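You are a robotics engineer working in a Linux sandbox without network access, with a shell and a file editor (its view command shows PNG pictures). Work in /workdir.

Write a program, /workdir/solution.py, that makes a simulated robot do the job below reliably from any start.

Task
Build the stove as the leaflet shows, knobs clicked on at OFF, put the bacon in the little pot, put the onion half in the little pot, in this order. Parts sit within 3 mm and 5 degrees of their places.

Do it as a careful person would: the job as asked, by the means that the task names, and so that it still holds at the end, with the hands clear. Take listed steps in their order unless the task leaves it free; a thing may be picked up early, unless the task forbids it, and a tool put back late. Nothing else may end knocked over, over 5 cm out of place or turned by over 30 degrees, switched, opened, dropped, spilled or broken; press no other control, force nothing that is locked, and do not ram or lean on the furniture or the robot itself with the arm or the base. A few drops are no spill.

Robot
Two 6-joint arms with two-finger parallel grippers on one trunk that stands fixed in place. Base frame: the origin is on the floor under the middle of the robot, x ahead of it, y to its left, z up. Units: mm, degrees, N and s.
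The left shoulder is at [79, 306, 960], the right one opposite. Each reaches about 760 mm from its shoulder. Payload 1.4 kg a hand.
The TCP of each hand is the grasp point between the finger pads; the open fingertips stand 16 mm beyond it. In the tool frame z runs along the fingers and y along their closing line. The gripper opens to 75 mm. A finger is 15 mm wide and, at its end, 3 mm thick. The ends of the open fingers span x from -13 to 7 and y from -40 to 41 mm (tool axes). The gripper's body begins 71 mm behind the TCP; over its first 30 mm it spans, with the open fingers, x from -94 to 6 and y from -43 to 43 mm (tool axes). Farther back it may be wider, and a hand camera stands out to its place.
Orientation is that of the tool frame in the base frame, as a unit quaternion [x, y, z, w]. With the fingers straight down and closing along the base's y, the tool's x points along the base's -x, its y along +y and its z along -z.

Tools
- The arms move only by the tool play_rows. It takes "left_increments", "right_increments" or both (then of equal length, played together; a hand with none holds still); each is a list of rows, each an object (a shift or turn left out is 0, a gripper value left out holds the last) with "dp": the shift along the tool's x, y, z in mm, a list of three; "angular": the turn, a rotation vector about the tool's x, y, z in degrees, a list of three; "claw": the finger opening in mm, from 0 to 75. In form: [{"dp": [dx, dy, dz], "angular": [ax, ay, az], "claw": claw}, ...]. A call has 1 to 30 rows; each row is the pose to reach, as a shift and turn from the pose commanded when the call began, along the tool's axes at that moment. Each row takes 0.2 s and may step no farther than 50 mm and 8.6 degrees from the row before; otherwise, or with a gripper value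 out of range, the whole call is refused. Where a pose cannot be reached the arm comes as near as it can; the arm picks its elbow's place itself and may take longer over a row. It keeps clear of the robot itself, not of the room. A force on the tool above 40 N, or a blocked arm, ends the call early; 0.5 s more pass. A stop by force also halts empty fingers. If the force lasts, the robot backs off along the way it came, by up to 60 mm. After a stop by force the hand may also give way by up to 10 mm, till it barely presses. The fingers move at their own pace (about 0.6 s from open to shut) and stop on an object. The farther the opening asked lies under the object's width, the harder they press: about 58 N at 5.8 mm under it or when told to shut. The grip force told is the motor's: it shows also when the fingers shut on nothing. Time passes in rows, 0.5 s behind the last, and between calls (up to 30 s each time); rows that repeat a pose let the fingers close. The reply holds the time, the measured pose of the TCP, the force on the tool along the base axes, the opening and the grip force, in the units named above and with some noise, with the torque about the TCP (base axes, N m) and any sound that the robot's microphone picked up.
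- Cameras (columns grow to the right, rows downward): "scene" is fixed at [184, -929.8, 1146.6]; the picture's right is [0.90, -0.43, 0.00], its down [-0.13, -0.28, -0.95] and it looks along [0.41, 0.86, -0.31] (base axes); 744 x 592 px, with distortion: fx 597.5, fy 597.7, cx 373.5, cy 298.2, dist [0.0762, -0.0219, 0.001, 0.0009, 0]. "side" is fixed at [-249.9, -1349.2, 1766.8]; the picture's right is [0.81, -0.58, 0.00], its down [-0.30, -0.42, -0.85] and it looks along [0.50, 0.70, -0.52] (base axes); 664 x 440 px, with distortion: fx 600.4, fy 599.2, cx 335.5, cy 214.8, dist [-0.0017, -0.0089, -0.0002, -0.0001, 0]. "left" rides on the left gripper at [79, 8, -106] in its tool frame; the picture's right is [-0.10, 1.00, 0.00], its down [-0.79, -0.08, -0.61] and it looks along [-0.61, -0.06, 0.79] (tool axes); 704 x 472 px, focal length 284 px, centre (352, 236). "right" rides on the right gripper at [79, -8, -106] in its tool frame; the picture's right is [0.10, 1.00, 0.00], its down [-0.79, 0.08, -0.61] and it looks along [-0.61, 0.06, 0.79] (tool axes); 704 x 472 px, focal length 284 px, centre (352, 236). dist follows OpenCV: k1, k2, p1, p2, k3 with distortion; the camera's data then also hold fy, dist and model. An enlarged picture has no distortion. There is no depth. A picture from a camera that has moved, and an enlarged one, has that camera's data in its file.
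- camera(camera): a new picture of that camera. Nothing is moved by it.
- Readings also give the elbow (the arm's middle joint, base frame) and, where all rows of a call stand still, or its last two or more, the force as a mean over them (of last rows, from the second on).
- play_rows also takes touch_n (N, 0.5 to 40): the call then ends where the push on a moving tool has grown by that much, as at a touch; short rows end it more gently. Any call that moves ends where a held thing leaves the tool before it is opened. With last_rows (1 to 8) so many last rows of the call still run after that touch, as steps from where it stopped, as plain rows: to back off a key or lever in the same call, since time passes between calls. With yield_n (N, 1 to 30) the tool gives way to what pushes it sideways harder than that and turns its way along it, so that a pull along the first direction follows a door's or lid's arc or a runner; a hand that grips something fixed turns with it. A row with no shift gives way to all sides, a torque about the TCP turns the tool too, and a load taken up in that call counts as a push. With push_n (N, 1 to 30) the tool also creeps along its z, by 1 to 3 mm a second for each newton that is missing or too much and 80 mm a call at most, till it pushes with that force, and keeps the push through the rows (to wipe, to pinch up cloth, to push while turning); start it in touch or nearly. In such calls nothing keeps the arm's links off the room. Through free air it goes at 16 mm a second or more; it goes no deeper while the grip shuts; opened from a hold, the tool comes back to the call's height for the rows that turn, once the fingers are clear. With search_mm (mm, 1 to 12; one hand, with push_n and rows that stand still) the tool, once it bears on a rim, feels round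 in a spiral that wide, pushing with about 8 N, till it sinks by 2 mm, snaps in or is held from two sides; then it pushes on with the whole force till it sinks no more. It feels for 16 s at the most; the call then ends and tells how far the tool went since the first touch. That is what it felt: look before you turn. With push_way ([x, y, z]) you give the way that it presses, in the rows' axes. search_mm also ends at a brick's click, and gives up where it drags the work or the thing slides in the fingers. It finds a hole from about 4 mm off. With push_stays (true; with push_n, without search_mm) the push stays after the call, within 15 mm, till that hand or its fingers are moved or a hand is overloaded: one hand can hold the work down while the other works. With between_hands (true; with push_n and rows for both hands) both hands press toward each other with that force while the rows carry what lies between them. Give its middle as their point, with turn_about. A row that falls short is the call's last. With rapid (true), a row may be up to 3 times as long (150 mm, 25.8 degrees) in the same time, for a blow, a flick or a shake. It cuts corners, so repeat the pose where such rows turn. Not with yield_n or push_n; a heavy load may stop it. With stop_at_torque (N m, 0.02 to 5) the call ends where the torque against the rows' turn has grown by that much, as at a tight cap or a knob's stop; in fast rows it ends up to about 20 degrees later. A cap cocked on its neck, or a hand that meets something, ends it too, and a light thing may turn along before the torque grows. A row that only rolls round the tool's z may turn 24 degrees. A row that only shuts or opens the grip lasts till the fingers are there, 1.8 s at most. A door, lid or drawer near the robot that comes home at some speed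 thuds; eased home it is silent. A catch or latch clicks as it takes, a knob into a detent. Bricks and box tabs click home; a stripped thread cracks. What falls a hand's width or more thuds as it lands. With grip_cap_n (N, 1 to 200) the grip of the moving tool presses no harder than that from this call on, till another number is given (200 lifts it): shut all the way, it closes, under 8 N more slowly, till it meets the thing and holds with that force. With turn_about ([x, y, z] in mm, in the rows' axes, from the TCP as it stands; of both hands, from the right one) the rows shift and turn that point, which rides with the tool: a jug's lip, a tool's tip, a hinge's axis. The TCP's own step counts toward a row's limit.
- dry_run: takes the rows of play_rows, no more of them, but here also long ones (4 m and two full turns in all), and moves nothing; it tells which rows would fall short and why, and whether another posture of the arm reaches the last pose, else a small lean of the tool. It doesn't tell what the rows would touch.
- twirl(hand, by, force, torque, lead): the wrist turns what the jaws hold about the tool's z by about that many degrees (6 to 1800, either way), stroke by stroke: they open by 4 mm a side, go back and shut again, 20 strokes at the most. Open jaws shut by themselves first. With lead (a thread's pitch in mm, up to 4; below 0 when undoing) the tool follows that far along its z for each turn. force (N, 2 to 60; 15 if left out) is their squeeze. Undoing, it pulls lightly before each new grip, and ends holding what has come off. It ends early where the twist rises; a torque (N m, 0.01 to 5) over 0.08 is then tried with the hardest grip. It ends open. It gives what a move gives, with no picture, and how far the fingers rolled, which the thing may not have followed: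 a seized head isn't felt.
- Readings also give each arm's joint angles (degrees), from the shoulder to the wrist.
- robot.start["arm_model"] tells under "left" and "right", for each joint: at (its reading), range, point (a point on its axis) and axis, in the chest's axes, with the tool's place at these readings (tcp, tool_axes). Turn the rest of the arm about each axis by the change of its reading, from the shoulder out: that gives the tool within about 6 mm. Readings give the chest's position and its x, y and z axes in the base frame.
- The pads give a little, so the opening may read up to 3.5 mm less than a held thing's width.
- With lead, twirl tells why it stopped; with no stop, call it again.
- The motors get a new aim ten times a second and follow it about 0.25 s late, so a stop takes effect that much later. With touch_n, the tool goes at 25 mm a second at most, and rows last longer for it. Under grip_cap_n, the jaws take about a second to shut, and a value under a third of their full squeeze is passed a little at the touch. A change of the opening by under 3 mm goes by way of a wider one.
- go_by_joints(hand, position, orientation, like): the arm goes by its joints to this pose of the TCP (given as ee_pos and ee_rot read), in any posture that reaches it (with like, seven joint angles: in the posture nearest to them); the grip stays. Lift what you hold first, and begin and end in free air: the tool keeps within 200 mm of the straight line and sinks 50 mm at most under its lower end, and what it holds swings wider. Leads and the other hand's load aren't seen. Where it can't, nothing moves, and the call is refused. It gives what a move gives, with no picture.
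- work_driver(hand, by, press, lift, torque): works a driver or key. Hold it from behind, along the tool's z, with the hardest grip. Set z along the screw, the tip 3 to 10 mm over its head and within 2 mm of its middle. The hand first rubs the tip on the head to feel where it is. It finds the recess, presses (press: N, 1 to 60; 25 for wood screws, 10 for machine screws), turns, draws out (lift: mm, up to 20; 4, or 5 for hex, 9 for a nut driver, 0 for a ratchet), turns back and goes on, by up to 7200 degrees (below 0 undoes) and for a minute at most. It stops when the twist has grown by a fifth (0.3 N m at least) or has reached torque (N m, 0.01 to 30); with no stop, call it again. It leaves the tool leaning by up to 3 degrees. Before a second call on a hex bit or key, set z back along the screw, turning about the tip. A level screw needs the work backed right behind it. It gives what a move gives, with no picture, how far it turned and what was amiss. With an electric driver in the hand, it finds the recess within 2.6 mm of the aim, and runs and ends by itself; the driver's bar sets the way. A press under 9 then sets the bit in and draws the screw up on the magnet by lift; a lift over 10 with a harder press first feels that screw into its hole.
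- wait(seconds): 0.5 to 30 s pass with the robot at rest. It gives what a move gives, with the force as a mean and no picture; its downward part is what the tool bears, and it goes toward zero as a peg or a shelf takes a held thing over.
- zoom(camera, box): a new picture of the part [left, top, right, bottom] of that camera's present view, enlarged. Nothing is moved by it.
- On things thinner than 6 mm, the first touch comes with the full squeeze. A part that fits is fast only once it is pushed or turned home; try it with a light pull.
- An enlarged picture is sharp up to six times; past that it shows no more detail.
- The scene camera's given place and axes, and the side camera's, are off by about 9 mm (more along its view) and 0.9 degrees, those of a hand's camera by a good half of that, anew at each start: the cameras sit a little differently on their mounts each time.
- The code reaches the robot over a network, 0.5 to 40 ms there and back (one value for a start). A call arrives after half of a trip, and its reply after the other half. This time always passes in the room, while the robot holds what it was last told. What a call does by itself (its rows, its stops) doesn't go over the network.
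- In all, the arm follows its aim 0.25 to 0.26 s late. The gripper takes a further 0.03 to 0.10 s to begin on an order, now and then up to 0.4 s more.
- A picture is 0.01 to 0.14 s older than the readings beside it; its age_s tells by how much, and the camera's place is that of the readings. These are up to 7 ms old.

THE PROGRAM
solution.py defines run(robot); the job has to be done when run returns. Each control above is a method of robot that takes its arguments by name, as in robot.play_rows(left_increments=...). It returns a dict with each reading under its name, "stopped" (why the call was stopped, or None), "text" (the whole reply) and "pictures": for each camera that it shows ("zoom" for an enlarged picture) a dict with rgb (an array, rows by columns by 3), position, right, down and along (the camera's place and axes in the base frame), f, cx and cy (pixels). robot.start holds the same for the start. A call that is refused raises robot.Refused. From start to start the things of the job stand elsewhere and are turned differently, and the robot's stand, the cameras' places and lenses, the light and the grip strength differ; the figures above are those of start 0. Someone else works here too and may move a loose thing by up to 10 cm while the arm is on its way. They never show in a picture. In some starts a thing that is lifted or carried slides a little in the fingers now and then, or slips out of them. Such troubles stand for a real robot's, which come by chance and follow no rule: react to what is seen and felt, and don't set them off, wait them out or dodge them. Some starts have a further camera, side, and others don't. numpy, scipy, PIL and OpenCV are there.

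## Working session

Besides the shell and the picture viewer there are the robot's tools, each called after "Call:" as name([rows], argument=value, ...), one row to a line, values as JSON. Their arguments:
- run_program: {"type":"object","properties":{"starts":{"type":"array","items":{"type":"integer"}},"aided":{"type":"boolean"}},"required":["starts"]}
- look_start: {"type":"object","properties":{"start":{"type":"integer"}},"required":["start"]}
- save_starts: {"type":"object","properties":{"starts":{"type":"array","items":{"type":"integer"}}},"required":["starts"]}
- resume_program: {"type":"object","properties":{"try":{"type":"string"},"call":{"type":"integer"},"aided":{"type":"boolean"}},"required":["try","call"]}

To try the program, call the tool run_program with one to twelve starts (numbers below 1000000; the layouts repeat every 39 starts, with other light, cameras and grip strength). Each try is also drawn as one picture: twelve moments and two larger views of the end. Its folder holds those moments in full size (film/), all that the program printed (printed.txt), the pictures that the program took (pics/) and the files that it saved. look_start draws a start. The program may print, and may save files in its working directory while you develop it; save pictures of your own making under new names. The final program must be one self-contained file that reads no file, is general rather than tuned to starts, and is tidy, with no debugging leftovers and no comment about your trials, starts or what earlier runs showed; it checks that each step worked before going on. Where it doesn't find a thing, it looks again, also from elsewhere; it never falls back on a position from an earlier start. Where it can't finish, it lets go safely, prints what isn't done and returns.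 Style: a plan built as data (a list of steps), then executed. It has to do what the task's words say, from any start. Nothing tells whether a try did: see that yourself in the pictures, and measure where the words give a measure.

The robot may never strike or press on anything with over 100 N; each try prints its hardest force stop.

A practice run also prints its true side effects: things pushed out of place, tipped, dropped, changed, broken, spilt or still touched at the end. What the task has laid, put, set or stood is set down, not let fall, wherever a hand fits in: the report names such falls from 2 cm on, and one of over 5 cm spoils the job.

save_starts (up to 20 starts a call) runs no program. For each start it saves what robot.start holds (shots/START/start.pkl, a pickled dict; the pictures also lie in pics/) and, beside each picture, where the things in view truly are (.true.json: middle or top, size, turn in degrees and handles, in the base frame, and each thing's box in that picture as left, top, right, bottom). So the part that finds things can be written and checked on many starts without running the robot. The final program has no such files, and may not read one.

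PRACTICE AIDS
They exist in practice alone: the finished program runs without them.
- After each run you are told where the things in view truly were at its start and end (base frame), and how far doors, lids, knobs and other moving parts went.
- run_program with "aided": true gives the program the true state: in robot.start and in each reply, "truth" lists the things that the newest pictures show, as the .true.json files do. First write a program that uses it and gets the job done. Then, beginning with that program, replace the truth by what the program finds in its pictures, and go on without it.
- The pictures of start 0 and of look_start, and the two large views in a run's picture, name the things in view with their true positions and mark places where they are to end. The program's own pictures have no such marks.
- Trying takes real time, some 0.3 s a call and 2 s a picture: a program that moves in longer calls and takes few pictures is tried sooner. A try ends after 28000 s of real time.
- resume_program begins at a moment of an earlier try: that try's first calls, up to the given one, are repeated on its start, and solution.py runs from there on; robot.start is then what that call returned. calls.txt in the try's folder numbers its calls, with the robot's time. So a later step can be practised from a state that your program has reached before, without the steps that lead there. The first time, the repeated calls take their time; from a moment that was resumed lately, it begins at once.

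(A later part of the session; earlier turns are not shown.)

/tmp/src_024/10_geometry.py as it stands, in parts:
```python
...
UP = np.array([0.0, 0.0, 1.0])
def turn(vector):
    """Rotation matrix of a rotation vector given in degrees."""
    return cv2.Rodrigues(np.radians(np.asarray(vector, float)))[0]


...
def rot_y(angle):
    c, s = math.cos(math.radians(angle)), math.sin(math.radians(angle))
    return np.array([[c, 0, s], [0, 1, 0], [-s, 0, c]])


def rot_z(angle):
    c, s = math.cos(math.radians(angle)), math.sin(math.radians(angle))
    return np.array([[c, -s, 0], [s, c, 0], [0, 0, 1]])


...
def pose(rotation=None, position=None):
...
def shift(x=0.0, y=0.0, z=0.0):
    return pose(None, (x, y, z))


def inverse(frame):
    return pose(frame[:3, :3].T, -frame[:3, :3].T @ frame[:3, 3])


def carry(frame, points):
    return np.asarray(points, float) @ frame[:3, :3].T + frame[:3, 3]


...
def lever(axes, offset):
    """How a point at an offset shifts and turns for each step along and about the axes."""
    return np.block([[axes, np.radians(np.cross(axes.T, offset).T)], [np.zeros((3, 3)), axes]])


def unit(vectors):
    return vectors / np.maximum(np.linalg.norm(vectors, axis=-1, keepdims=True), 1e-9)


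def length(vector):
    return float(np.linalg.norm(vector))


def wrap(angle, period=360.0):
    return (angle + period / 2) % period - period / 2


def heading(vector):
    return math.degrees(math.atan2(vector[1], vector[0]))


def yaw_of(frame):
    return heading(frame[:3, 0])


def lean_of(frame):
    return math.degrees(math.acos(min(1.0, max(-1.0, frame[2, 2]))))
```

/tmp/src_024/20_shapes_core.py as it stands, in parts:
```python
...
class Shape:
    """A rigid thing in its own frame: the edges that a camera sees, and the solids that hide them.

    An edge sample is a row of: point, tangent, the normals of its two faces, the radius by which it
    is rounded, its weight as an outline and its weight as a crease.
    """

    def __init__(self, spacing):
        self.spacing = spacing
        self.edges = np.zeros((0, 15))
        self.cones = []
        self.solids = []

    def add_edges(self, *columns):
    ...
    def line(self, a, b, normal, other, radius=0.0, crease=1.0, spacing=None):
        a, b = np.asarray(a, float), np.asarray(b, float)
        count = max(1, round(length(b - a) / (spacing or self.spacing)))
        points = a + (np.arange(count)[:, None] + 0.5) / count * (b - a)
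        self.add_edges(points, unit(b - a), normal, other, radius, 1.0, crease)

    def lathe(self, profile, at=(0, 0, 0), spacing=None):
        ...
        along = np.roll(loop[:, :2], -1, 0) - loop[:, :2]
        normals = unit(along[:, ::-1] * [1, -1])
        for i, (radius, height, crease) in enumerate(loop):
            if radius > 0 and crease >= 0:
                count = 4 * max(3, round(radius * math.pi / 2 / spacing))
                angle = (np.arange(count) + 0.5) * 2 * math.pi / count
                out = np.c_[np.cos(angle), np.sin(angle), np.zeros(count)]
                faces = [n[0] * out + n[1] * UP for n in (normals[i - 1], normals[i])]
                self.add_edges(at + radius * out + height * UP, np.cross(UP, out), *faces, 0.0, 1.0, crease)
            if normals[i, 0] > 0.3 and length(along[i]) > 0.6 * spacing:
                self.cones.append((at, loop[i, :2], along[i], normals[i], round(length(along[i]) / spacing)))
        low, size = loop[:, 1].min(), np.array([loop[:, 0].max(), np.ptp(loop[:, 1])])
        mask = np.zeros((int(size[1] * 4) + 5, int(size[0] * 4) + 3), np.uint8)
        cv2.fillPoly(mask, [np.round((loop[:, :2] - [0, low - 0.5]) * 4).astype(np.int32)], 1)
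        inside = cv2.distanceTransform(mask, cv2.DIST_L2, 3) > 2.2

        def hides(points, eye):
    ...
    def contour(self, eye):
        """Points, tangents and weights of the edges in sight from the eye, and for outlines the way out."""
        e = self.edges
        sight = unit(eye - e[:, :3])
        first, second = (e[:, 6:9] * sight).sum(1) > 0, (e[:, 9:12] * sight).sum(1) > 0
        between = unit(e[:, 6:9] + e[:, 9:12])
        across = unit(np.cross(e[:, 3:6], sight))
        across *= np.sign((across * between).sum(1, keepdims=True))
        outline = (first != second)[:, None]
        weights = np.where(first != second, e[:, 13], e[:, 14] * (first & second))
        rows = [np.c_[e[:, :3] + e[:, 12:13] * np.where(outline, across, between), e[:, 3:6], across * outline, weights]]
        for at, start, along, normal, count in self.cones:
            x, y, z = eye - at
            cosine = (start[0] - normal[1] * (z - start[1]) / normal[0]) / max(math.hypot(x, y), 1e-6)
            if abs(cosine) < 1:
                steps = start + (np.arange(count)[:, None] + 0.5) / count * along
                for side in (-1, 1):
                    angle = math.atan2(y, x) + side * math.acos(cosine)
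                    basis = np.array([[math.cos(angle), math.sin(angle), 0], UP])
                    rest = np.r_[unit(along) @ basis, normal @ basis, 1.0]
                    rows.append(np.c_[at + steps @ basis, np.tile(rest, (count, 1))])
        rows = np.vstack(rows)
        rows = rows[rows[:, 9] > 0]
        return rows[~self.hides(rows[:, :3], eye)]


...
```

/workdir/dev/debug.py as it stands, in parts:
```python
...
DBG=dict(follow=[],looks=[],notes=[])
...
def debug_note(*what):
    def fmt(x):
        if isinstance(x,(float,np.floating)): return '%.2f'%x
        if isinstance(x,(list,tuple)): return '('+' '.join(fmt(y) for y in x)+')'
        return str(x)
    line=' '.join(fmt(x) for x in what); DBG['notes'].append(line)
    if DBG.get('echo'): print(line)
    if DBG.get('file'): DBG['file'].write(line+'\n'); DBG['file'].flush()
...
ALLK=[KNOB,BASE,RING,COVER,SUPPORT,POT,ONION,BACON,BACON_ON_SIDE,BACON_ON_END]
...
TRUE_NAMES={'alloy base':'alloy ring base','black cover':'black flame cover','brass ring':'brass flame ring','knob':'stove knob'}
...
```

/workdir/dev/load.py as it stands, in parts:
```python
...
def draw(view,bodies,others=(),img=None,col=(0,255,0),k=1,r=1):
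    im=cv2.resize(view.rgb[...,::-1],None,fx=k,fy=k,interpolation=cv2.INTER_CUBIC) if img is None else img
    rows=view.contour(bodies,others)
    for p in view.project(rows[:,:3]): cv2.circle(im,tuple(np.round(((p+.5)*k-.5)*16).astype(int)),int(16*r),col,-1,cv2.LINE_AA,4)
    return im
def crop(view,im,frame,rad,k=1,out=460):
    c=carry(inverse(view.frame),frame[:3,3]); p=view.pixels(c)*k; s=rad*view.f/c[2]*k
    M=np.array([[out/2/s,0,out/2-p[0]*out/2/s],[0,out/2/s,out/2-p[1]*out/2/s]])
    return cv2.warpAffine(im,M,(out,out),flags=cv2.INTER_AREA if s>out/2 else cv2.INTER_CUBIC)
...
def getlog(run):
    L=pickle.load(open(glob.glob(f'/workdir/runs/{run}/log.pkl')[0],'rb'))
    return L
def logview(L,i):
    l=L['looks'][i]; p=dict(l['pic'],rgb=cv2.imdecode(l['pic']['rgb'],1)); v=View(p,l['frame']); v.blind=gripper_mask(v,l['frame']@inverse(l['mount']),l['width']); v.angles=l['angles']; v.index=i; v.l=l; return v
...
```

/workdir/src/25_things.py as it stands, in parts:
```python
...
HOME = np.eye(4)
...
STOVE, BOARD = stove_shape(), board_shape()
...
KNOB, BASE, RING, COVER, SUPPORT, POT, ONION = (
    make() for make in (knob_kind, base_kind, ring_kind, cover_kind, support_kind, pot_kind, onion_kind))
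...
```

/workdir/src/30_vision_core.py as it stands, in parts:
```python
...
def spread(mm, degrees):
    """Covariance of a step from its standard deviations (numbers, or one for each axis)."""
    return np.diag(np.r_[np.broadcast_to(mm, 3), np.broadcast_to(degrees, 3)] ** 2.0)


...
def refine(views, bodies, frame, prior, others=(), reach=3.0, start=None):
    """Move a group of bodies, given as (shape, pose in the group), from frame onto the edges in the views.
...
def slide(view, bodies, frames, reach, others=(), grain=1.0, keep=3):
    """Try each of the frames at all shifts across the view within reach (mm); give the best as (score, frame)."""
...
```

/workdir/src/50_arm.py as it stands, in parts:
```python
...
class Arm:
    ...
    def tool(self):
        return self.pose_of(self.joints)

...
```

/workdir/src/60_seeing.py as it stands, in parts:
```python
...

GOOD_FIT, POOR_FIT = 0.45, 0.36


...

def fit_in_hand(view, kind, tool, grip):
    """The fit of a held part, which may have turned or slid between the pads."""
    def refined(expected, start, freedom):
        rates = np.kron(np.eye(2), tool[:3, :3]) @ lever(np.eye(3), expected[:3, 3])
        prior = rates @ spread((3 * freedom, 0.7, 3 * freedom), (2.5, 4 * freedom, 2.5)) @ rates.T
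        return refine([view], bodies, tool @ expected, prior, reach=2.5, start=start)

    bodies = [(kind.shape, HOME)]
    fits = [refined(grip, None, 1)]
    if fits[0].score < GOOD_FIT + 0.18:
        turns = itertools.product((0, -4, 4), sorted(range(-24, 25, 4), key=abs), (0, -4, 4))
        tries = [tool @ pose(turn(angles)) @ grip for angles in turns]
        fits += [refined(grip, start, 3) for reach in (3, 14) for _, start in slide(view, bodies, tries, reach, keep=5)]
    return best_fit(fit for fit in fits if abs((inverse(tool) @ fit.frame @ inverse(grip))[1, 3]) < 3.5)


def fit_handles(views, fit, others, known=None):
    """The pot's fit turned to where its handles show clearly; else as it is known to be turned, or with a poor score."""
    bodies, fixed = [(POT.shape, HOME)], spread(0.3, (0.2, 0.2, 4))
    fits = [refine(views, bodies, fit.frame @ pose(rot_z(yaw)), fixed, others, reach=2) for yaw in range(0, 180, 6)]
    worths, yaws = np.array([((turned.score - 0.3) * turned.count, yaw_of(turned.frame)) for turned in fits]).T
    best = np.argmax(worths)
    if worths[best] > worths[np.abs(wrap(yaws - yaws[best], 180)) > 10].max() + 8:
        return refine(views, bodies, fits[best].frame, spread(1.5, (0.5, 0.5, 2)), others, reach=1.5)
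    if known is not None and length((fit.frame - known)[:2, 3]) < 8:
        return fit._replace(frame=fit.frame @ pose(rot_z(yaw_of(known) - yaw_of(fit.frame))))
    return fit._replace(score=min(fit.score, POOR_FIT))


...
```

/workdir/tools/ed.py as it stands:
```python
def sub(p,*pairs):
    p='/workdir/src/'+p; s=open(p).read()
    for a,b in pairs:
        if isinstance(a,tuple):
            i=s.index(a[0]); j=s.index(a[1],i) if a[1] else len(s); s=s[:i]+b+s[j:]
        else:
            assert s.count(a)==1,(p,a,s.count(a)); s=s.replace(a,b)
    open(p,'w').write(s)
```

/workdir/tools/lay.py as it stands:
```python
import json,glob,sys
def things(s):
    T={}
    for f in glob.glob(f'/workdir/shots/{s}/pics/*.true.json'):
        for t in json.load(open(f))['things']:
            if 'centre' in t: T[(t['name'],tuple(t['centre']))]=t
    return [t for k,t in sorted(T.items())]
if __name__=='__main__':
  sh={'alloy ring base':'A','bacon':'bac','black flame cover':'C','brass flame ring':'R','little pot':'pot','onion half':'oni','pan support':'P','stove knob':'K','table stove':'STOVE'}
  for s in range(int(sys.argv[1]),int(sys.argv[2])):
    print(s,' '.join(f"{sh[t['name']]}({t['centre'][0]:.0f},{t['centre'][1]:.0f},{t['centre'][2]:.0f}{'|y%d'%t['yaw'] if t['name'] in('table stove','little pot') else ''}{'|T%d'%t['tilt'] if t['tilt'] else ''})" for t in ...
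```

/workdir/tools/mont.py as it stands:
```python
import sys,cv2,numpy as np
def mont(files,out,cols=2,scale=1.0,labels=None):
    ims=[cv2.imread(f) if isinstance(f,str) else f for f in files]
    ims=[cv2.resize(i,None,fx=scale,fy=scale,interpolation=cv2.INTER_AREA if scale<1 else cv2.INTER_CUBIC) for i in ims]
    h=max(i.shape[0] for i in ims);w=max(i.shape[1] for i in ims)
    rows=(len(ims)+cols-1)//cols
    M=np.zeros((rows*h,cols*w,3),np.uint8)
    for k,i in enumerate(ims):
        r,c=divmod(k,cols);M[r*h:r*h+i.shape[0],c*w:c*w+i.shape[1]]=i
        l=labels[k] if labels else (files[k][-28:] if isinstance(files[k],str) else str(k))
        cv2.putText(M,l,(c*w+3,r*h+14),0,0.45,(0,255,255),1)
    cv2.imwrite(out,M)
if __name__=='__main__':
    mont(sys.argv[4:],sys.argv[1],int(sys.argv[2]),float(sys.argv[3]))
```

View /workdir/view/f.png

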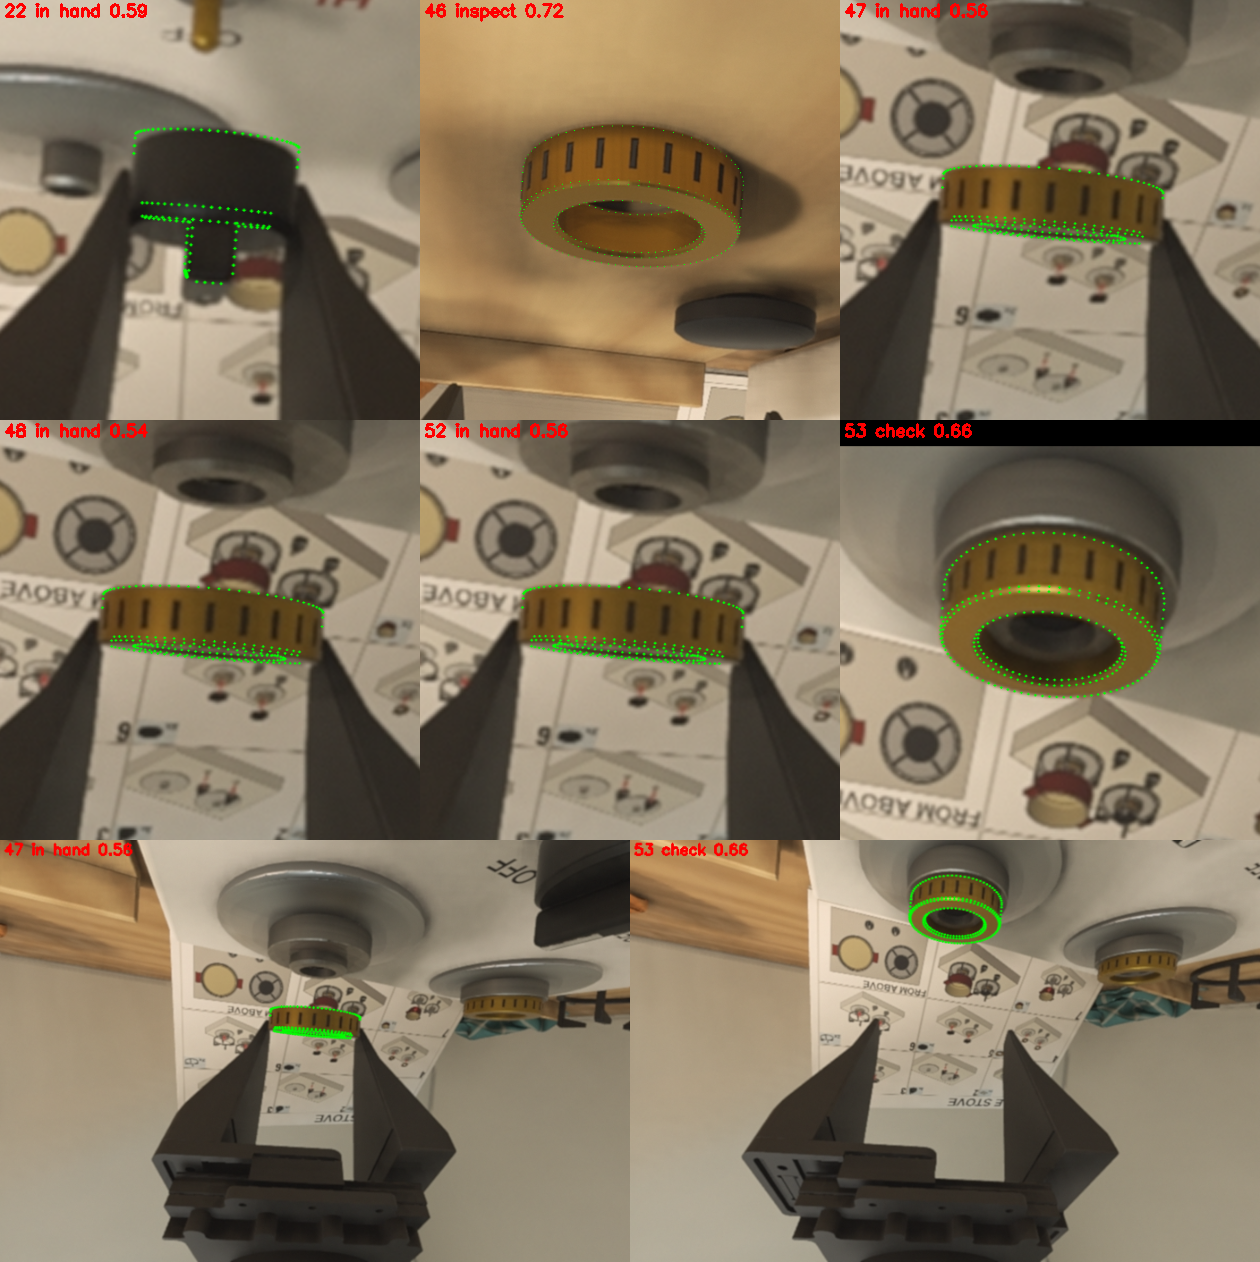

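```bash
cd /workdir && export OMP_NUM_THREADS=1 OPENBLAS_NUM_THREADS=1 && python tools/lay.py 0 20 | grep -o "^[0-9]* \|STOVE.*" | paste - - | tr '\n' ' '; cat > dev/t_inhand.py <<'E'
exec(open('/workdir/dev/load.py').read())
SH=[k.shape for k in ALLK]+[STOVE,BOARD]
R=[]
for run in sys.argv[1:]:
    L=getlog(run)
    sv=[n for n in L['notes'] if n.startswith('survey')][0]; est=np.array(sv.split('[')[1].split(']')[0].split(),float); S=pose(rot_z(est[3]),est[:3])
    last=None
    for f in L['fits']:
        if f['what']=='inspect': oth=[(SH[j],fr) for j,fr in f['others'] if j<10]; last=None
        if f['what']!='in hand' or last is not None: continue
        last=f
        v=logview(L,f['i']); v.frame=f['view']; k=ALLK[f['kind']]; tool=v.frame@inverse(v.l['mount'])
        if length((f['frame']-S)[:2,3])>130: continue
        fit=refine([v],[(STOVE,HOME)],S,spread(4,.7),oth+[(k.shape,f['frame'])],reach=5)
        T=v.l['truth']; T=T.get('things',T) if isinstance(T,dict) else T
        st=[t for t in T if t['name']=='table stove']
        if not st: continue
        st=st[0]; ST=pose(rot_z(st['yaw']),(*st['centre'][:2],792))
        c=[t for t in T if t['name']==TRUE_NAMES.get(k.name,k.name) and 'centre' in t]
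        if not c: continue
        t=max(c,key=lambda t:t['centre'][2]); true=carry(fit.frame@inverse(ST),t['centre'])
        h={'knob':13.7,'alloy base':9,'brass ring':6.2,'black cover':7.2,'pan support':25,'little pot':28}.get(k.name,k.height/2)
        A=rot_z(heading(-tool[:3,0]+tool[:3,2])).T
        e=A@(carry(f['frame'],UP*h)-true); e0=A@(carry(f['expected'],UP*h)-true)
        R.append((k.name,180-lean_of(tool),e,e0,f['score'],run,f['i']))
for r in sorted(R,key=lambda r:r[:2]): print('%-12s %3.0f'%r[:2],'fit',r[2].round(1),'prior',r[3].round(1),'%.2f'%r[4],r[5][4:],r[6])
E
python dev/t_inhand.py 025_start0 025_start1 025_start5 025_start6 025_start16
```

```text
0 	STOVE(632,75,775|y-88) 1 	STOVE(535,125,775|y-90) 2 	STOVE(418,173,775|y93) 3 	STOVE(520,276,775|y-89) 4 	STOVE(585,225,775|y-90) 5 	STOVE(535,275,775|y-90) 6 	STOVE(585,125,775|y-90) 7 	STOVE(535,125,775|y-90) 8 	STOVE(500,169,775|y174) 9 	STOVE(485,125,775|y-90) 10 	STOVE(446,223,775|y-90) 11 	STOVE(435,275,775|y-90) 12 	STOVE(435,125,775|y-90) 13 	STOVE(470,79,775|y89) 14 	STOVE(535,125,775|y-90) 15 	STOVE(485,225,775|y-90) 16 	STOVE(435,125,775|y-90) 17 	STOVE(443,224,775|y-89) 18 	STOVE(485,225,775|y-90) 19 	STOVE(435,225,775|y-90) alloy base     8 fit [ 0.2  0.2 -0.3] prior [ 0.2  0.2 -0.4] 0.63 start16 36
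alloy base    16 fit [ 0.4 -0.6  0.4] prior [ 0.6 -0.6 -0.1] 0.67 start5 24
alloy base    16 fit [ 0.3 -0.3  0.4] prior [ 1.6 -0.3  0.3] 0.67 start16 33
alloy base    21 fit [ 0.5 -0.5  0. ] prior [ 1.4 -0.3 -0.3] 0.69 start5 27
alloy base    22 fit [ 0.8  0.5 -0.2] prior [ 0.3  0.5 -0.1] 0.59 start1 22
alloy base    28 fit [-0.3  0.2  0.6] prior [ 0.5 -0.   0.9] 0.69 start6 25
alloy base    28 fit [ 0.6  0.5 -0.2] prior [0.6 0.6 2.7] 0.62 start1 25
alloy base    37 fit [ 0.5  0.1 -0.2] prior [ 0.5 -0.1 -0.1] 0.64 start6 28
alloy base    44 fit [ 0.7 -0.3  0.1] prior [-0.2 -0.2  0.5] 0.65 start0 29
alloy base    53 fit [ 0.8 -0.2 -0.1] prior [-0.8 -0.4  0.2] 0.60 start0 34
bacon         28 fit [ 3.1 -3.1 -2.5] prior [-0.3 -2.6 -3. ] 0.58 start5 55
bacon         33 fit [ 3.5 -0.5 -0.8] prior [-0.3 -0.7 -0.3] 0.71 start16 63
bacon         47 fit [ 1.7 -1.6 -2.9] prior [-0.4 -2.  -2.4] 0.79 start6 62
bacon         50 fit [-0.6 -0.   0. ] prior [ 2.  -0.4  3.5] 0.74 start1 55
bacon         61 fit [ 4.6 -5.2  0.4] prior [ 1.4 -4.6  0.5] 0.72 start0 86
black cover   15 fit [-0.5 -0.2  0.9] prior [-1.7 -0.1 -0.7] 0.82 start5 36
black cover   22 fit [ 0.2  0.2 -0.4] prior [-0.8  0.   0.1] 0.69 start16 48
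black cover   27 fit [-0.2 -0.3  0.4] prior [-1.3 -0.5 -0.7] 0.63 start6 37
black cover   28 fit [-0.4 -0.1  0.2] prior [-0.4 -0.2  0.4] 0.67 start16 45
black cover   40 fit [-0.1  0.2  0.7] prior [-0.4  0.3  0.5] 0.75 start1 41
black cover   40 fit [-0.8 -0.1  0.9] prior [-0.6 -0.2  1.3] 0.88 start6 45
black cover   41 fit [ 0.  -0.3  0.1] prior [-1.  -0.3 -1. ] 0.80 start5 39
black cover   43 fit [-0.1 -0.4  0.3] prior [-0.3 -0.4 -0.1] 0.79 start0 55
black cover   46 fit [ 0.6 -0.2 -0.1] prior [ 0.5 -0.3  0.1] 0.76 start6 40
black cover   47 fit [1.6 0.1 0.2] prior [ 0.5  0.3 -0.2] 0.80 start1 38
black cover   53 fit [-1.6 -0.8  1.3] prior [-0.9 -0.7  0.3] 0.69 start0 62
brass ring     1 fit [0.9 0.1 0.4] prior [2.  0.1 0.2] 0.71 start16 39
brass ring    16 fit [ 0.7 -0.8  0.7] prior [-0.1 -0.6  1.1] 0.73 start5 30
brass ring    22 fit [ 0.5 -0.2  0.3] prior [ 0.1 -0.1  1. ] 0.67 start1 28
brass ring    22 fit [0.3 0.1 0.8] prior [-0.4  0.   1. ] 0.66 start16 42
brass ring    27 fit [ 1.  -0.5  0.5] prior [-0.6 -0.4  0.6] 0.63 start1 34
brass ring    28 fit [ 0.1 -0.4  0.9] prior [-0.8 -0.3 -1.2] 0.71 start5 33
brass ring    28 fit [0.4 0.6 0.3] prior [0.4 0.4 0.1] 0.67 start6 31
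brass ring    37 fit [ 0.1 -0.2  0.7] prior [ 0.7 -0.3  0.3] 0.70 start6 34
brass ring    44 fit [ 0.4 -0.7  1.1] prior [ 0.2 -0.6  1.5] 0.63 start0 42
brass ring    54 fit [ 3.2 -0.5  0.5] prior [-0.5 -0.8  1.1] 0.56 start0 47
knob           8 fit [0.7 0.1 0.3] prior [-0.4  0.3  0.4] 0.71 start5 18
knob          10 fit [ 0.  -0.5  1.3] prior [-1.1 -0.6 -0.2] 0.74 start16 17
knob          16 fit [ 1.1  0.  -0.3] prior [0.4 0.  0.5] 0.63 start5 21
knob          16 fit [0.1 0.1 0.9] prior [-2.2 -0.   0.8] 0.67 start6 22
knob          27 fit [0.1 0.7 1.5] prior [-0.3  0.5  0.1] 0.65 start16 29
knob          28 fit [ 0.3 -0.1  1.2] prior [ 0.5 -0.1  1.4] 0.60 start1 19
knob          28 fit [0.8 0.3 1.1] prior [0.5 0.3 1.2] 0.66 start0 19
knob          33 fit [ 2.7 -0.1 -0.1] prior [-1.7  0.1  0.4] 0.53 start1 16
knob          34 fit [ 0.8 -0.7  0.7] prior [-0.6 -0.6  1.2] 0.72 start0 26
knob          41 fit [ 1.7  0.4 -2.8] prior [-2.1 -0.2  0.1] 0.54 start6 17
knob          41 fit [ 3.6 -0.1 -2.9] prior [ 0.7 -0.4 -0.7] 0.59 start0 22
knob          44 fit [0.6 0.4 0.6] prior [0.  0.2 1.2] 0.76 start6 19
little pot    15 fit [ 0.4  0.1 -0.3] prior [-1.2  1.5  1.2] 0.62 start5 52
little pot    27 fit [ 0.1  0.2 -4.3] prior [ 0.3 -2.  -2.7] 0.64 start16 58
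little pot    41 fit [ 1.4 -0.1 -0. ] prior [ 2.6 -1.8  2.7] 0.63 start1 51
little pot    46 fit [ 0.5  0.  -1.1] prior [ 4.1 -2.5  4.1] 0.57 start6 58
little pot    53 fit [-4.3 -1.3 -3.7] prior [-1.2 -4.2 -1.5] 0.53 start0 77
little pot    53 fit [-5.1 -2.1 -3.2] prior [-4.4 -3.6 -0.7] 0.50 start0 73
little pot    53 fit [-1.8 -2.3 -5.5] prior [-0.3 -5.  -0.7] 0.49 start0 82
onion half    23 fit [-1.5 -1.6 -4.2] prior [-1.9 -1.6 -3.8] 0.65 start16 66
onion half    28 fit [ 1.4 -0.6 -0.9] prior [-0.3 -0.5 -1.3] 0.61 start5 58
onion half    37 fit [0.7 0.4 0. ] prior [-0.6  0.5 -0.6] 0.65 start6 65
onion half    44 fit [ 4.  -0.  -9.5] prior [-0.5  0.6 -1.3] 0.46 start1 61
pan support    7 fit [-0.1 -0.4  0.7] prior [ 1.5 -0.6 -0.4] 0.75 start5 43
pan support    8 fit [-0.1  0.   0.5] prior [0.  0.3 0.5] 0.78 start16 55
pan support    8 fit [-0.4 -0.3  0.6] prior [-0.6 -0.6  0.6] 0.74 start16 52
pan support   16 fit [ 0.5 -0.1  0.6] prior [ 0.5 -0.2  0.6] 0.70 start1 44
pan support   21 fit [ 0.3 -0.2  0.3] prior [ 1.3 -0.2  0.5] 0.76 start6 48
pan support   21 fit [ 2.3 -0.4 -2.2] prior [ 2.7 -0.3 -2.2] 0.70 start1 47
pan support   28 fit [ 1.  -0.5 -0. ] prior [ 2.  -0.5 -0.1] 0.79 start5 46
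pan support   36 fit [-0.6  0.1  0.7] prior [ 1.2  0.  -0.6] 0.73 start6 51
pan support   38 fit [0.7 0.2 1.1] prior [-0.2 -0.   0.8] 0.65 start0 65
pan support   45 fit [ 0.  -0.4  1.2] prior [-0.2 -0.2  1.5] 0.65 start0 68
```

```bash
cd /workdir && export OMP_NUM_THREADS=1 OPENBLAS_NUM_THREADS=1 && cat > dev/t_inhand.py <<'E'
exec(open('/workdir/dev/load.py').read())
import os
SH=[k.shape for k in ALLK]+[STOVE,BOARD]
def collect(runs):
  R=[]
  for run in runs:
    L=getlog(run)
    sv=[n for n in L['notes'] if n.startswith('survey')][0]; est=np.array(sv.split('[')[1].split(']')[0].split(),float); S=pose(rot_z(est[3]),est[:3])
    last=None
    for f in L['fits']:
        if f['what']=='inspect': oth=[(SH[j],fr) for j,fr in f['others'] if j<10]; last=None
        if f['what']!='in hand' or last is not None: continue
        last=f
        v=logview(L,f['i']); v.frame=f['view']; k=ALLK[f['kind']]; tool=v.frame@inverse(v.l['mount'])
        if length((f['frame']-S)[:2,3])>130: continue
        fit=refine([v],[(STOVE,HOME)],S,spread(4,.7),oth+[(k.shape,f['frame'])],reach=5)
        T=v.l['truth']
        if not T: continue
        T=T.get('things',T) if isinstance(T,dict) else T
        st=[t for t in T if t['name']=='table stove']
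        if not st: continue
        st=st[0]; ST=pose(rot_z(st['yaw']),(*st['centre'][:2],792))
        c=[t for t in T if t['name']==TRUE_NAMES.get(k.name,k.name) and 'centre' in t]
        if not c: continue
        t=max(c,key=lambda t:t['centre'][2]); true=carry(fit.frame@inverse(ST),t['centre'])
        R.append(dict(run=run,f=f,look=L['looks'][f['i']],true=true,tilt=t['tilt'],yaw=t['yaw']-st['yaw']+yaw_of(fit.frame),stove=fit.score))
  return R
def items():
    for r in pickle.load(open('/tmp/inhand.pkl','rb')):
        f=r['f']; v=logview({'looks':{f['i']:r['look']}},f['i']); v.frame=f['view']; k=ALLK[f['kind']]; tool=v.frame@inverse(v.l['mount'])
        h={'knob':13.7,'alloy base':9,'brass ring':6.2,'black cover':7.2,'pan support':25,'little pot':28}.get(k.name,k.height/2)
        A=rot_z(heading(-tool[:3,0]+tool[:3,2])).T
        yield r,v,k,tool,inverse(tool)@f['expected'],lambda F,A=A,h=h,r=r,k=k: np.r_[A@(carry(F,UP*h)-r['true']),lean_of(F)-r['tilt'],wrap(yaw_of(F)-r['yaw'],k.period) if k.period else 0]
if __name__=='__main__':
  if sys.argv[1]=='collect': pickle.dump(collect(sys.argv[2:]),open('/tmp/inhand.pkl','wb'))
  else:
    rng=np.random.default_rng(0); E={}
    for r,v,k,tool,grip,err in items():
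        if sys.argv[1]=='slid':
            a=rng.uniform(0,6.3); grip=pose(rot_y(rng.uniform(-10,10)),np.array([np.cos(a),0,np.sin(a)])*rng.uniform(2,5))@grip
        fit=fit_in_hand(v,k,tool,grip); e=err(fit.frame); E.setdefault(k.name,[]).append(e)
        if length(e[:3])>2.2 or abs(e[3])>3 or abs(e[4])>3 or fit.score<.52: print('%-12s %3.0f'%(k.name,180-lean_of(tool)),e.round(1),'%.2f %d'%(fit.score,fit.count),r['run'],r['f']['i'],'stove %.2f'%r['stove'],'tilt',r['tilt'])
    for n,e in E.items(): print('%-12s'%n,'mean',np.mean(e,0),'sd',np.std(e,0))
E
python dev/t_inhand.py collect 025_start0 025_start1 025_start5 025_start6 025_start16; python dev/t_inhand.py plain; python dev/t_inhand.py slid
```

```text
knob          41 [ 3.6 -0.1 -2.9 12.1 -0.3] 0.59 110 025_start0 22 stove 0.72 tilt 1
brass ring    54 [ 3.2 -0.5  0.5  0.9  0. ] 0.56 176 025_start0 47 stove 0.69 tilt 0
black cover   53 [-1.6 -0.8  1.3 -0.6  0. ] 0.69 97 025_start0 62 stove 0.70 tilt 1
little pot    53 [-5.1 -2.1 -3.2  1.   4.8] 0.50 202 025_start0 73 stove 0.68 tilt 3
little pot    53 [-4.3 -1.3 -3.7  0.7  3.2] 0.53 200 025_start0 77 stove 0.68 tilt 3
little pot    53 [-1.8 -2.3 -5.5  1.2  3.7] 0.49 185 025_start0 82 stove 0.72 tilt 4
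bacon         61 [ 4.6 -5.2  0.4 -1.1 -2.8] 0.72 143 025_start0 86 stove 0.37 tilt 21
knob          33 [ 2.6 -0.  -0.1 -0.3 -0.5] 0.53 159 025_start1 16 stove 0.72 tilt 1
pan support   21 [ 2.3 -0.4 -2.2 -0.5  0.4] 0.70 332 025_start1 47 stove 0.51 tilt 1
little pot    41 [ 1.4 -0.1 -0.   0.5  3.4] 0.63 208 025_start1 51 stove 0.82 tilt 3
onion half    44 [ 5.   0.6 -1.3  0.6  0. ] 0.47 67 025_start1 61 stove 0.22 tilt 1
bacon         28 [  3.1  -3.1  -2.5 -88.9   0.4] 0.58 170 025_start5 55 stove 0.18 tilt 90
knob          41 [ 2.5  0.3 -2.8  9.7  1.9] 0.54 110 025_start6 17 stove 0.76 tilt 0
bacon         47 [ 1.7 -1.6 -2.9 -0.9  1.6] 0.79 118 025_start6 62 stove 0.00 tilt 4
little pot    27 [ 0.1  0.2 -4.3  0.5 -0.3] 0.64 250 025_start16 58 stove 0.76 tilt 3
bacon         33 [ 3.6 -0.5 -0.8 -0.6 -0.9] 0.72 101 025_start16 63 stove 0.86 tilt 1
onion half    23 [-1.5 -1.6 -4.2  0.2  0. ] 0.65 81 025_start16 66 stove 0.77 tilt 0
knob         mean [1.13 0.01 0.11 2.05 0.63] sd [1.11 0.38 1.45 4.   1.15]
alloy base   mean [ 0.46 -0.04  0.06  0.    0.  ] sd [0.3  0.38 0.31 0.41 0.  ]
brass ring   mean [ 0.76 -0.24  0.62  0.12  0.  ] sd [0.86 0.4  0.26 0.51 0.  ]
black cover  mean [-0.07 -0.2   0.38 -0.12  0.  ] sd [0.79 0.28 0.49 0.69 0.  ]
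pan support  mean [ 0.37 -0.2   0.33 -0.35  0.01] sd [0.81 0.23 0.92 0.3  0.27]
little pot   mean [-1.28 -0.79 -2.6   0.62  2.33] sd [2.33 0.98 1.96 0.43 1.97]
bacon        mean [  2.47  -2.09  -1.17 -18.43  -0.55] sd [ 1.8   1.89  1.32 35.22  1.48]
onion half   mean [ 1.39 -0.29 -1.59  0.54  0.  ] sd [2.35 0.86 1.57 0.27 0.  ]
knob          41 [ 7.   0.1 -2.9  7.7 -1.1] 0.64 174 025_start0 22 stove 0.72 tilt 1
brass ring    54 [ 3.  -0.5  0.5  0.9  0. ] 0.56 177 025_start0 47 stove 0.69 tilt 0
black cover   53 [-1.8 -0.8  1.4 -0.7  0. ] 0.70 99 025_start0 62 stove 0.70 tilt 1
little pot    53 [-5.  -2.1 -3.2  0.9  5. ] 0.50 202 025_start0 73 stove 0.68 tilt 3
little pot    53 [-4.4 -1.4 -3.8  0.8  2.4] 0.53 203 025_start0 77 stove 0.68 tilt 3
little pot    53 [-1.8 -2.3 -5.5  1.3  3.5] 0.48 171 025_start0 82 stove 0.72 tilt 4
bacon         61 [ 4.6 -5.2  0.4 -1.1 -2.8] 0.72 143 025_start0 86 stove 0.37 tilt 21
knob          33 [ 2.4 -0.  -0.  -0.3 -0.5] 0.53 159 025_start1 16 stove 0.72 tilt 1
black cover   40 [ 3.3  0.3 -1.9  1.6  0. ] 0.74 93 025_start1 41 stove 0.79 tilt 1
pan support   21 [ 2.3 -0.3 -2.3 -0.5  0.4] 0.70 332 025_start1 47 stove 0.51 tilt 1
little pot    41 [ 1.3 -0.1 -0.   0.5  3.4] 0.65 210 025_start1 51 stove 0.82 tilt 3
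onion half    44 [ 4.3  0.1 -9.6 21.4  0. ] 0.46 106 025_start1 61 stove 0.22 tilt 1
bacon         28 [ 11.2  -4.4  -7.5 -80.6  -0.3] 0.61 178 025_start5 55 stove 0.18 tilt 90
knob          41 [ 3.6  0.3 -2.4  6.7  1.6] 0.68 175 025_start6 17 stove 0.76 tilt 0
bacon         47 [ 1.8 -1.6 -2.9 -0.8  1.6] 0.79 118 025_start6 62 stove 0.00 tilt 4
little pot    27 [ 0.2  0.2 -4.3  0.5 -0.4] 0.64 250 025_start16 58 stove 0.76 tilt 3
bacon         33 [ 3.6 -0.5 -0.8 -0.7 -0.8] 0.72 101 025_start16 63 stove 0.86 tilt 1
onion half    23 [-1.6 -1.6 -4.2  0.2  0. ] 0.65 81 025_start16 66 stove 0.77 tilt 0
knob         mean [1.48 0.04 0.15 1.46 0.42] sd [1.95 0.37 1.36 2.59 1.26]
alloy base   mean [ 0.42 -0.04  0.08  0.01  0.  ] sd [0.31 0.37 0.33 0.41 0.  ]
brass ring   mean [ 0.72 -0.24  0.64  0.12  0.  ] sd [0.84 0.4  0.28 0.5  0.  ]
black cover  mean [ 0.21 -0.19  0.1   0.17  0.  ] sd [1.3  0.31 0.88 0.78 0.  ]
pan support  mean [ 0.37 -0.2   0.33 -0.35  0.02] sd [0.81 0.24 0.92 0.3  0.26]
little pot   mean [-1.28 -0.82 -2.61  0.63  2.19] sd [2.33 0.99 1.96 0.46 1.98]
bacon        mean [  4.05  -2.34  -2.18 -16.77  -0.71] sd [ 4.05  2.1   2.92 31.89  1.42]
onion half   mean [ 1.22 -0.39 -3.68  5.75  0.  ] sd [2.07 0.78 3.74 9.02 0.  ]
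```

```bash
cd /workdir && export OMP_NUM_THREADS=1 OPENBLAS_NUM_THREADS=1 && cat > dev/t_x.py <<'E'
__name__='x'; exec(open('/workdir/dev/t_inhand.py').read())
ims=[]
for r,v,k,tool,grip,err in items():
    if (r['run'][4:],r['f']['i']) in (('start0',22),('start6',17),('start1',16),('start0',73),('start0',77),('start0',82)):
        F=tool@grip if k is KNOB else r['f']['frame']
        fit=refine([v],[(k.shape,HOME)],F,spread(.3,.5),reach=1); print(fit.score,fit.count,err(fit.frame))
        v.rgb=np.uint8(255*(v.rgb/255.)**.6)
        ims.append(crop(v,draw(v,[(k.shape,fit.frame)],k=4,r=1.),F@shift(z=k.height/2),k.radius*1.1+14,k=4,out=470))
cv2.imwrite('view/f.png',np.vstack([np.hstack([ims[0],ims[4],ims[5]]),np.hstack(ims[1:4])]))
E
python dev/t_x.py
```

```text
0.4342056379003812 167.5 [ 1.27 -0.47  0.44 -0.04 -0.75]
0.49249687750887605 201.0 [-5.06 -2.03 -3.22  0.97  4.92]
0.5194272573784223 199.5 [-4.27 -1.22 -3.71  0.75  3.26]
0.46900604386372063 158.0 [-1.78 -2.26 -5.56  1.26  3.62]
0.40216049185536423 158.5 [-0.62  0.46  1.16 -0.38 -0.51]
0.4583322920001271 170.0 [-1.74 -0.16  0.56  0.13 -0.42]
```

View /workdir/view/f.png

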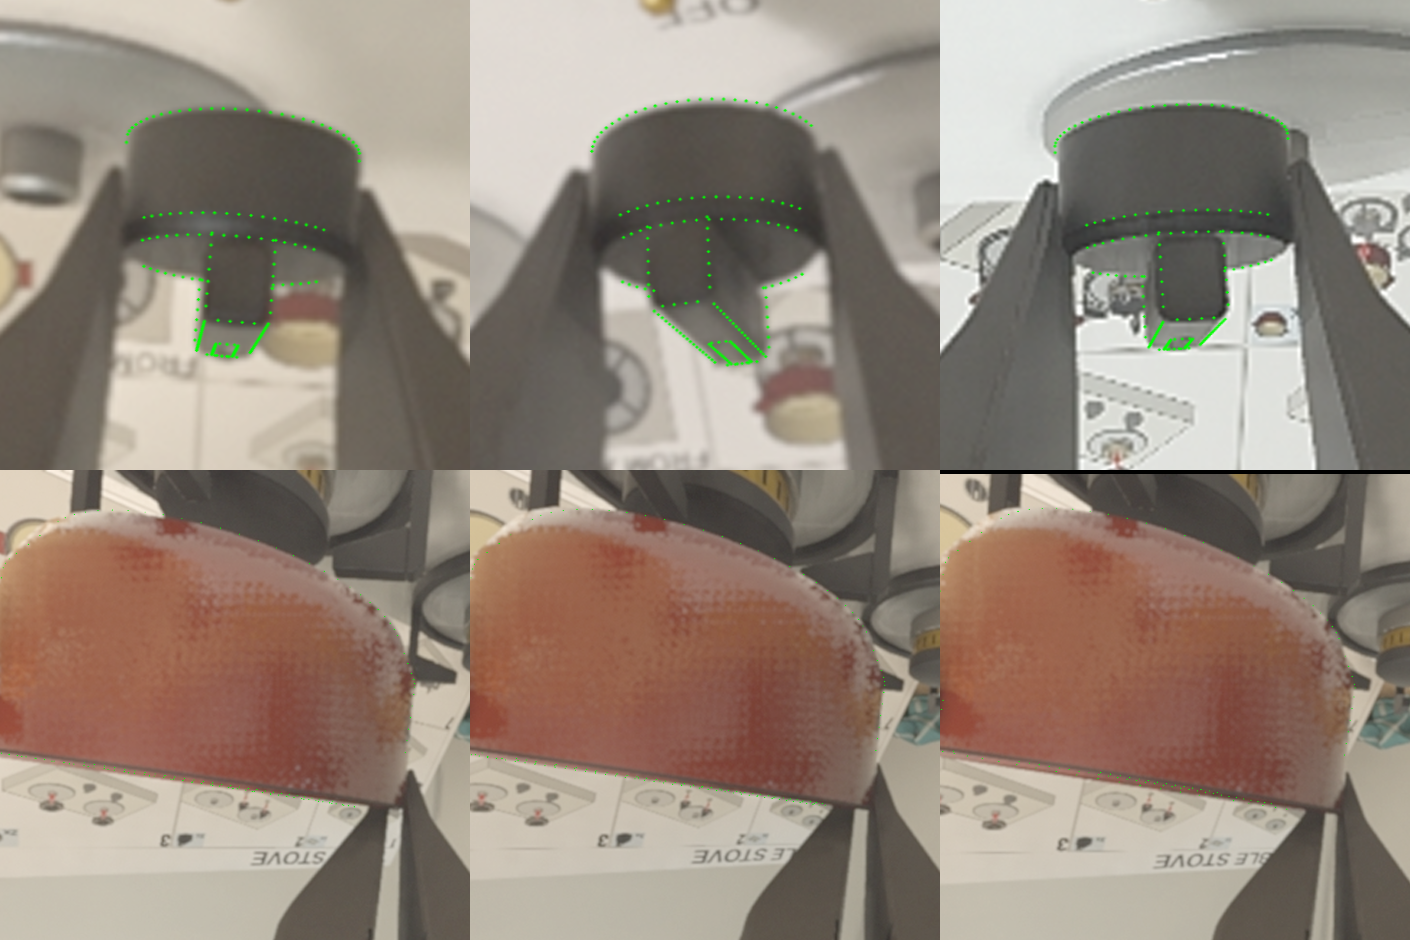

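```bash
cd /workdir && export OMP_NUM_THREADS=1 OPENBLAS_NUM_THREADS=1 && rm -rf /tmp/src_025 && cp -r src /tmp/src_025 && cd tools && python - <<'E'
from ed import sub
sub('20_shapes_core.py',
("""        first, second = (e[:, 6:9] * sight).sum(1) > 0, (e[:, 9:12] * sight).sum(1) > 0
        between = unit(e[:, 6:9] + e[:, 9:12])
        across = unit(np.cross(e[:, 3:6], sight))
        across *= np.sign((across * between).sum(1, keepdims=True))
        outline = (first != second)[:, None]
        weights = np.where(first != second, e[:, 13], e[:, 14] * (first & second))
        rows = [np.c_[e[:, :3] + e[:, 12:13] * np.where(outline, across, between), e[:, 3:6], across * outline, weights]]
""","""        less, more = np.sort([(e[:, 6:9] * sight).sum(1), (e[:, 9:12] * sight).sum(1)], 0)
        between, across = unit(e[:, 6:9] + e[:, 9:12]), np.cross(e[:, 3:6], sight)
        weights = np.where(less > 0, e[:, 13] * np.minimum(more / 0.55, 1) ** 2, more > 0)
        weights *= np.minimum(1.3 * np.linalg.norm(across, axis=1), 1)
        across = unit(across) * np.sign((across * between).sum(1, keepdims=True))
        outline = less[:, None] <= 0
        points = e[:, :3] + e[:, 12:13] * np.where(outline, across, between)
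        rows = [np.c_[points, e[:, 3:6], across * outline, weights]]
"""),
("""    An edge sample is a row of: point, tangent, the normals of its two faces, the radius by which it
    is rounded, its weight as an outline and its weight as a crease.
""","""    An edge sample is a row of: point, tangent, the normals of its two faces, the radius by which it
    is rounded, and its weight as a crease (an outline has the weight 1).
"""),
("np.zeros((0, 15))","np.zeros((0, 14))"),
("normal, other, radius, 1.0, crease)","normal, other, radius, crease)"),
("*faces, 0.0, 1.0, crease)","*faces, 0.0, crease)"),
)
sub('60_seeing.py',
(("def fit_in_hand","def fit_handles"),'''def fit_in_hand(view, kind, tool, grip):
    """The fit of a held part: about as it was gripped, unless it has clearly turned or slid between the pads."""
    def refined(start, mm, degrees):
        rates = np.kron(np.eye(2), tool[:3, :3]) @ lever(np.eye(3), grip[:3, 3])
        prior = rates @ spread((mm, 0.7, mm), (2.5, degrees, 2.5)) @ rates.T
        return refine([view], bodies, tool @ grip, prior, reach=2.5, start=start)

    def worth(fit):
        return (fit.score - 0.25) * fit.count * (abs((inverse(tool) @ fit.frame @ inverse(grip))[1, 3]) < 3.5)

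    bodies = [(kind.shape, HOME)]
    kept = refined(None, 0.6, 2)
    turns = itertools.product((0, -4, 4), sorted(range(-24, 25, 4), key=abs), (0, -4, 4))
    tries = [tool @ pose(turn(angles)) @ grip for angles in turns] if kept.score < GOOD_FIT + 0.2 else [tool @ grip]
    starts = [None] + [start for reach in (3, 14) for _, start in slide(view, bodies, tries, reach, keep=5)]
    slid = max((refined(start, 5, 10) for start in starts), key=worth)
    debug_note("   kept/slid", kept.score, kept.count, slid.score, slid.count, worth(slid) / max(worth(kept), 1))  #DBG
    return slid if worth(slid) > SLID * worth(kept) else kept


'''),
("GOOD_FIT, POOR_FIT = 0.45, 0.36","GOOD_FIT, POOR_FIT = 0.45, 0.36\nSLID = 1.25"))
E
cd ..; grep -n "edges\[" src/*.py; sed -i "s/'tilt',r\['tilt'\])/'tilt',r['tilt'],DBG['notes'][-1][12:])/" dev/t_inhand.py; python dev/t_inhand.py plain > /tmp/a.txt & python dev/t_inhand.py slid > /tmp/b.txt; wait; cat /tmp/a.txt /tmp/b.txt
```

```text
src/55_scene.py:124:            profile = kind.shape.edges[:, :3] @ np.c_[outward @ rot_z(yaw), UP]
little pot    53 [-4.5 -2.  -3.3  0.8  3.6] 0.47 174 025_start0 73 stove 0.68 tilt 3  0.47 174.97 0.52 177.96 1.23
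little pot    53 [-4.5 -1.7 -3.7  0.8  1. ] 0.53 176 025_start0 77 stove 0.68 tilt 3  0.53 176.42 0.54 176.63 1.05
little pot    53 [-1.8 -2.3 -5.5  1.3  3.9] 0.50 154 025_start0 82 stove 0.72 tilt 4  0.29 92.37 0.50 154.03 10.96
bacon         61 [ 3.  -5.2  0.3 -1.4 -2.9] 0.67 137 025_start0 86 stove 0.37 tilt 21  0.67 137.91 0.72 135.79 1.11
knob          33 [ 3.  -0.1 -0.3 -0.5 -0.2] 0.71 92 025_start1 16 stove 0.72 tilt 1  0.56 90.88 0.71 92.54 1.51
pan support   21 [ 2.3 -0.4 -2.3 -0.4  0.4] 0.70 310 025_start1 47 stove 0.51 tilt 1  0.70 310.80 0.70 310.86 1.00
bacon         50 [ 2.8 -0.4 -2.7  5.7 -0.6] 0.77 114 025_start1 55 stove 0.70 tilt 1  0.69 93.80 0.77 114.60 1.45
onion half    44 [ 0.5 -0.2 -8.2 21.4  0. ] 0.46 82 025_start1 61 stove 0.22 tilt 1  0.36 45.33 0.46 82.03 3.29
bacon         28 [  1.5  -3.1  -1.6 -89.    0.3] 0.53 132 025_start5 55 stove 0.18 tilt 90  0.53 132.82 0.58 132.80 1.18
bacon         47 [ 1.8 -1.6 -2.9 -0.8  1.5] 0.79 116 025_start6 62 stove 0.00 tilt 4  0.66 115.60 0.79 116.93 1.31
little pot    27 [ 0.2  0.1 -4.4  0.5 -0.3] 0.65 224 025_start16 58 stove 0.76 tilt 3  0.65 224.02 0.65 223.96 1.00
onion half    23 [-1.7 -1.6 -4.   0.2  0. ] 0.65 76 025_start16 66 stove 0.77 tilt 0  0.65 76.24 0.66 77.31 1.03
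knob         mean [ 0.45 -0.01  0.63  0.29  0.21] sd [1.02 0.34 0.45 0.37 1.08]
alloy base   mean [ 0.27 -0.04  0.06  0.01  0.  ] sd [0.36 0.39 0.25 0.42 0.  ]
brass ring   mean [ 0.33 -0.24  0.73  0.09  0.  ] sd [0.26 0.38 0.29 0.46 0.  ]
black cover  mean [-0.15 -0.2   0.45 -0.11  0.  ] sd [0.54 0.32 0.38 0.64 0.  ]
pan support  mean [ 0.41 -0.21  0.3  -0.36  0.  ] sd [0.77 0.23 0.91 0.3  0.27]
little pot   mean [-1.2  -0.87 -2.65  0.58  1.48] sd [2.26 1.01 1.97 0.44 1.73]
bacon        mean [  2.03  -2.06  -1.33 -17.2   -0.31] sd [ 0.76  1.9   1.4  35.97  1.44]
onion half   mean [-0.11 -0.46 -3.17  5.56  0.  ] sd [0.98 0.77 3.31 9.16 0.  ]
little pot    53 [-5.2 -1.9 -2.8 -0.1 -0.3] 0.53 178 025_start0 73 stove 0.68 tilt 3  0.46 167.83 0.53 178.02 1.36
little pot    53 [-4.5 -1.6 -3.7  0.8  1.7] 0.54 176 025_start0 77 stove 0.68 tilt 3  0.23 104.52 0.54 176.63 52.02
little pot    53 [-1.8 -2.3 -5.5  1.3  3.7] 0.50 159 025_start0 82 stove 0.72 tilt 4  0.30 108.17 0.50 159.14 7.46
bacon         61 [ 2.9 -5.2  0.4 -1.4 -2.7] 0.66 137 025_start0 86 stove 0.37 tilt 21  0.66 137.86 0.72 135.79 1.14
knob          33 [ 3.  -0.1 -0.3 -0.4 -0.3] 0.71 92 025_start1 16 stove 0.72 tilt 1  0.39 89.17 0.71 92.57 3.41
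pan support   21 [ 2.3 -0.4 -2.3 -0.5  0.4] 0.70 310 025_start1 47 stove 0.51 tilt 1  0.46 311.66 0.70 310.84 2.16
onion half    44 [ 2.3 -0.3 -8.9 21.6  0. ] 0.46 80 025_start1 61 stove 0.22 tilt 1  0.34 47.91 0.46 80.89 4.04
bacon         28 [  5.   -3.3  -3.7 -87.5   0.4] 0.57 140 025_start5 55 stove 0.18 tilt 90  0.31 127.82 0.57 140.56 5.98
black cover   46 [-3.4 -0.5  0.8 -0.7  0. ] 0.68 87 025_start6 40 stove 0.71 tilt 1  0.68 87.57 0.76 87.31 1.18
bacon         47 [ 1.  -1.3 -3.7  3.3  2.8] 0.76 128 025_start6 62 stove 0.00 tilt 4  0.76 128.54 0.76 127.88 0.99
knob          10 [-0.5 -0.5  2.3  0.7  0.9] 0.72 163 025_start16 17 stove 0.66 tilt 0  0.72 163.17 0.76 160.86 1.05
little pot    27 [ 0.2  0.1 -4.3  0.5 -0.4] 0.65 225 025_start16 58 stove 0.76 tilt 3  0.53 226.78 0.65 225.00 1.43
onion half    23 [-1.5 -1.6 -4.2  0.2  0. ] 0.66 76 025_start16 66 stove 0.77 tilt 0  0.32 71.78 0.66 76.23 6.31
knob         mean [ 0.91 -0.03  0.51  0.37  0.05] sd [0.97 0.34 0.79 0.5  0.98]
alloy base   mean [ 0.34 -0.05  0.09  0.09  0.  ] sd [0.83 0.36 0.61 0.44 0.  ]
brass ring   mean [ 0.15 -0.21  0.95  0.15  0.  ] sd [1.   0.4  0.46 0.5  0.  ]
black cover  mean [-0.11 -0.24  0.21  0.03  0.  ] sd [1.34 0.39 0.76 0.95 0.  ]
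pan support  mean [ 0.38 -0.21  0.3  -0.33 -0.  ] sd [0.84 0.23 0.93 0.3  0.25]
little pot   mean [-1.33 -0.83 -2.46  0.64  1.19] sd [2.38 0.99 2.06 0.41 1.79]
bacon        mean [  1.93  -1.98  -1.43 -17.4   -0.25] sd [ 2.1   1.99  1.88 35.07  1.87]
onion half   mean [ 0.8  -0.51 -3.54  5.77  0.  ] sd [1.43 0.72 3.47 9.13 0.  ]
```

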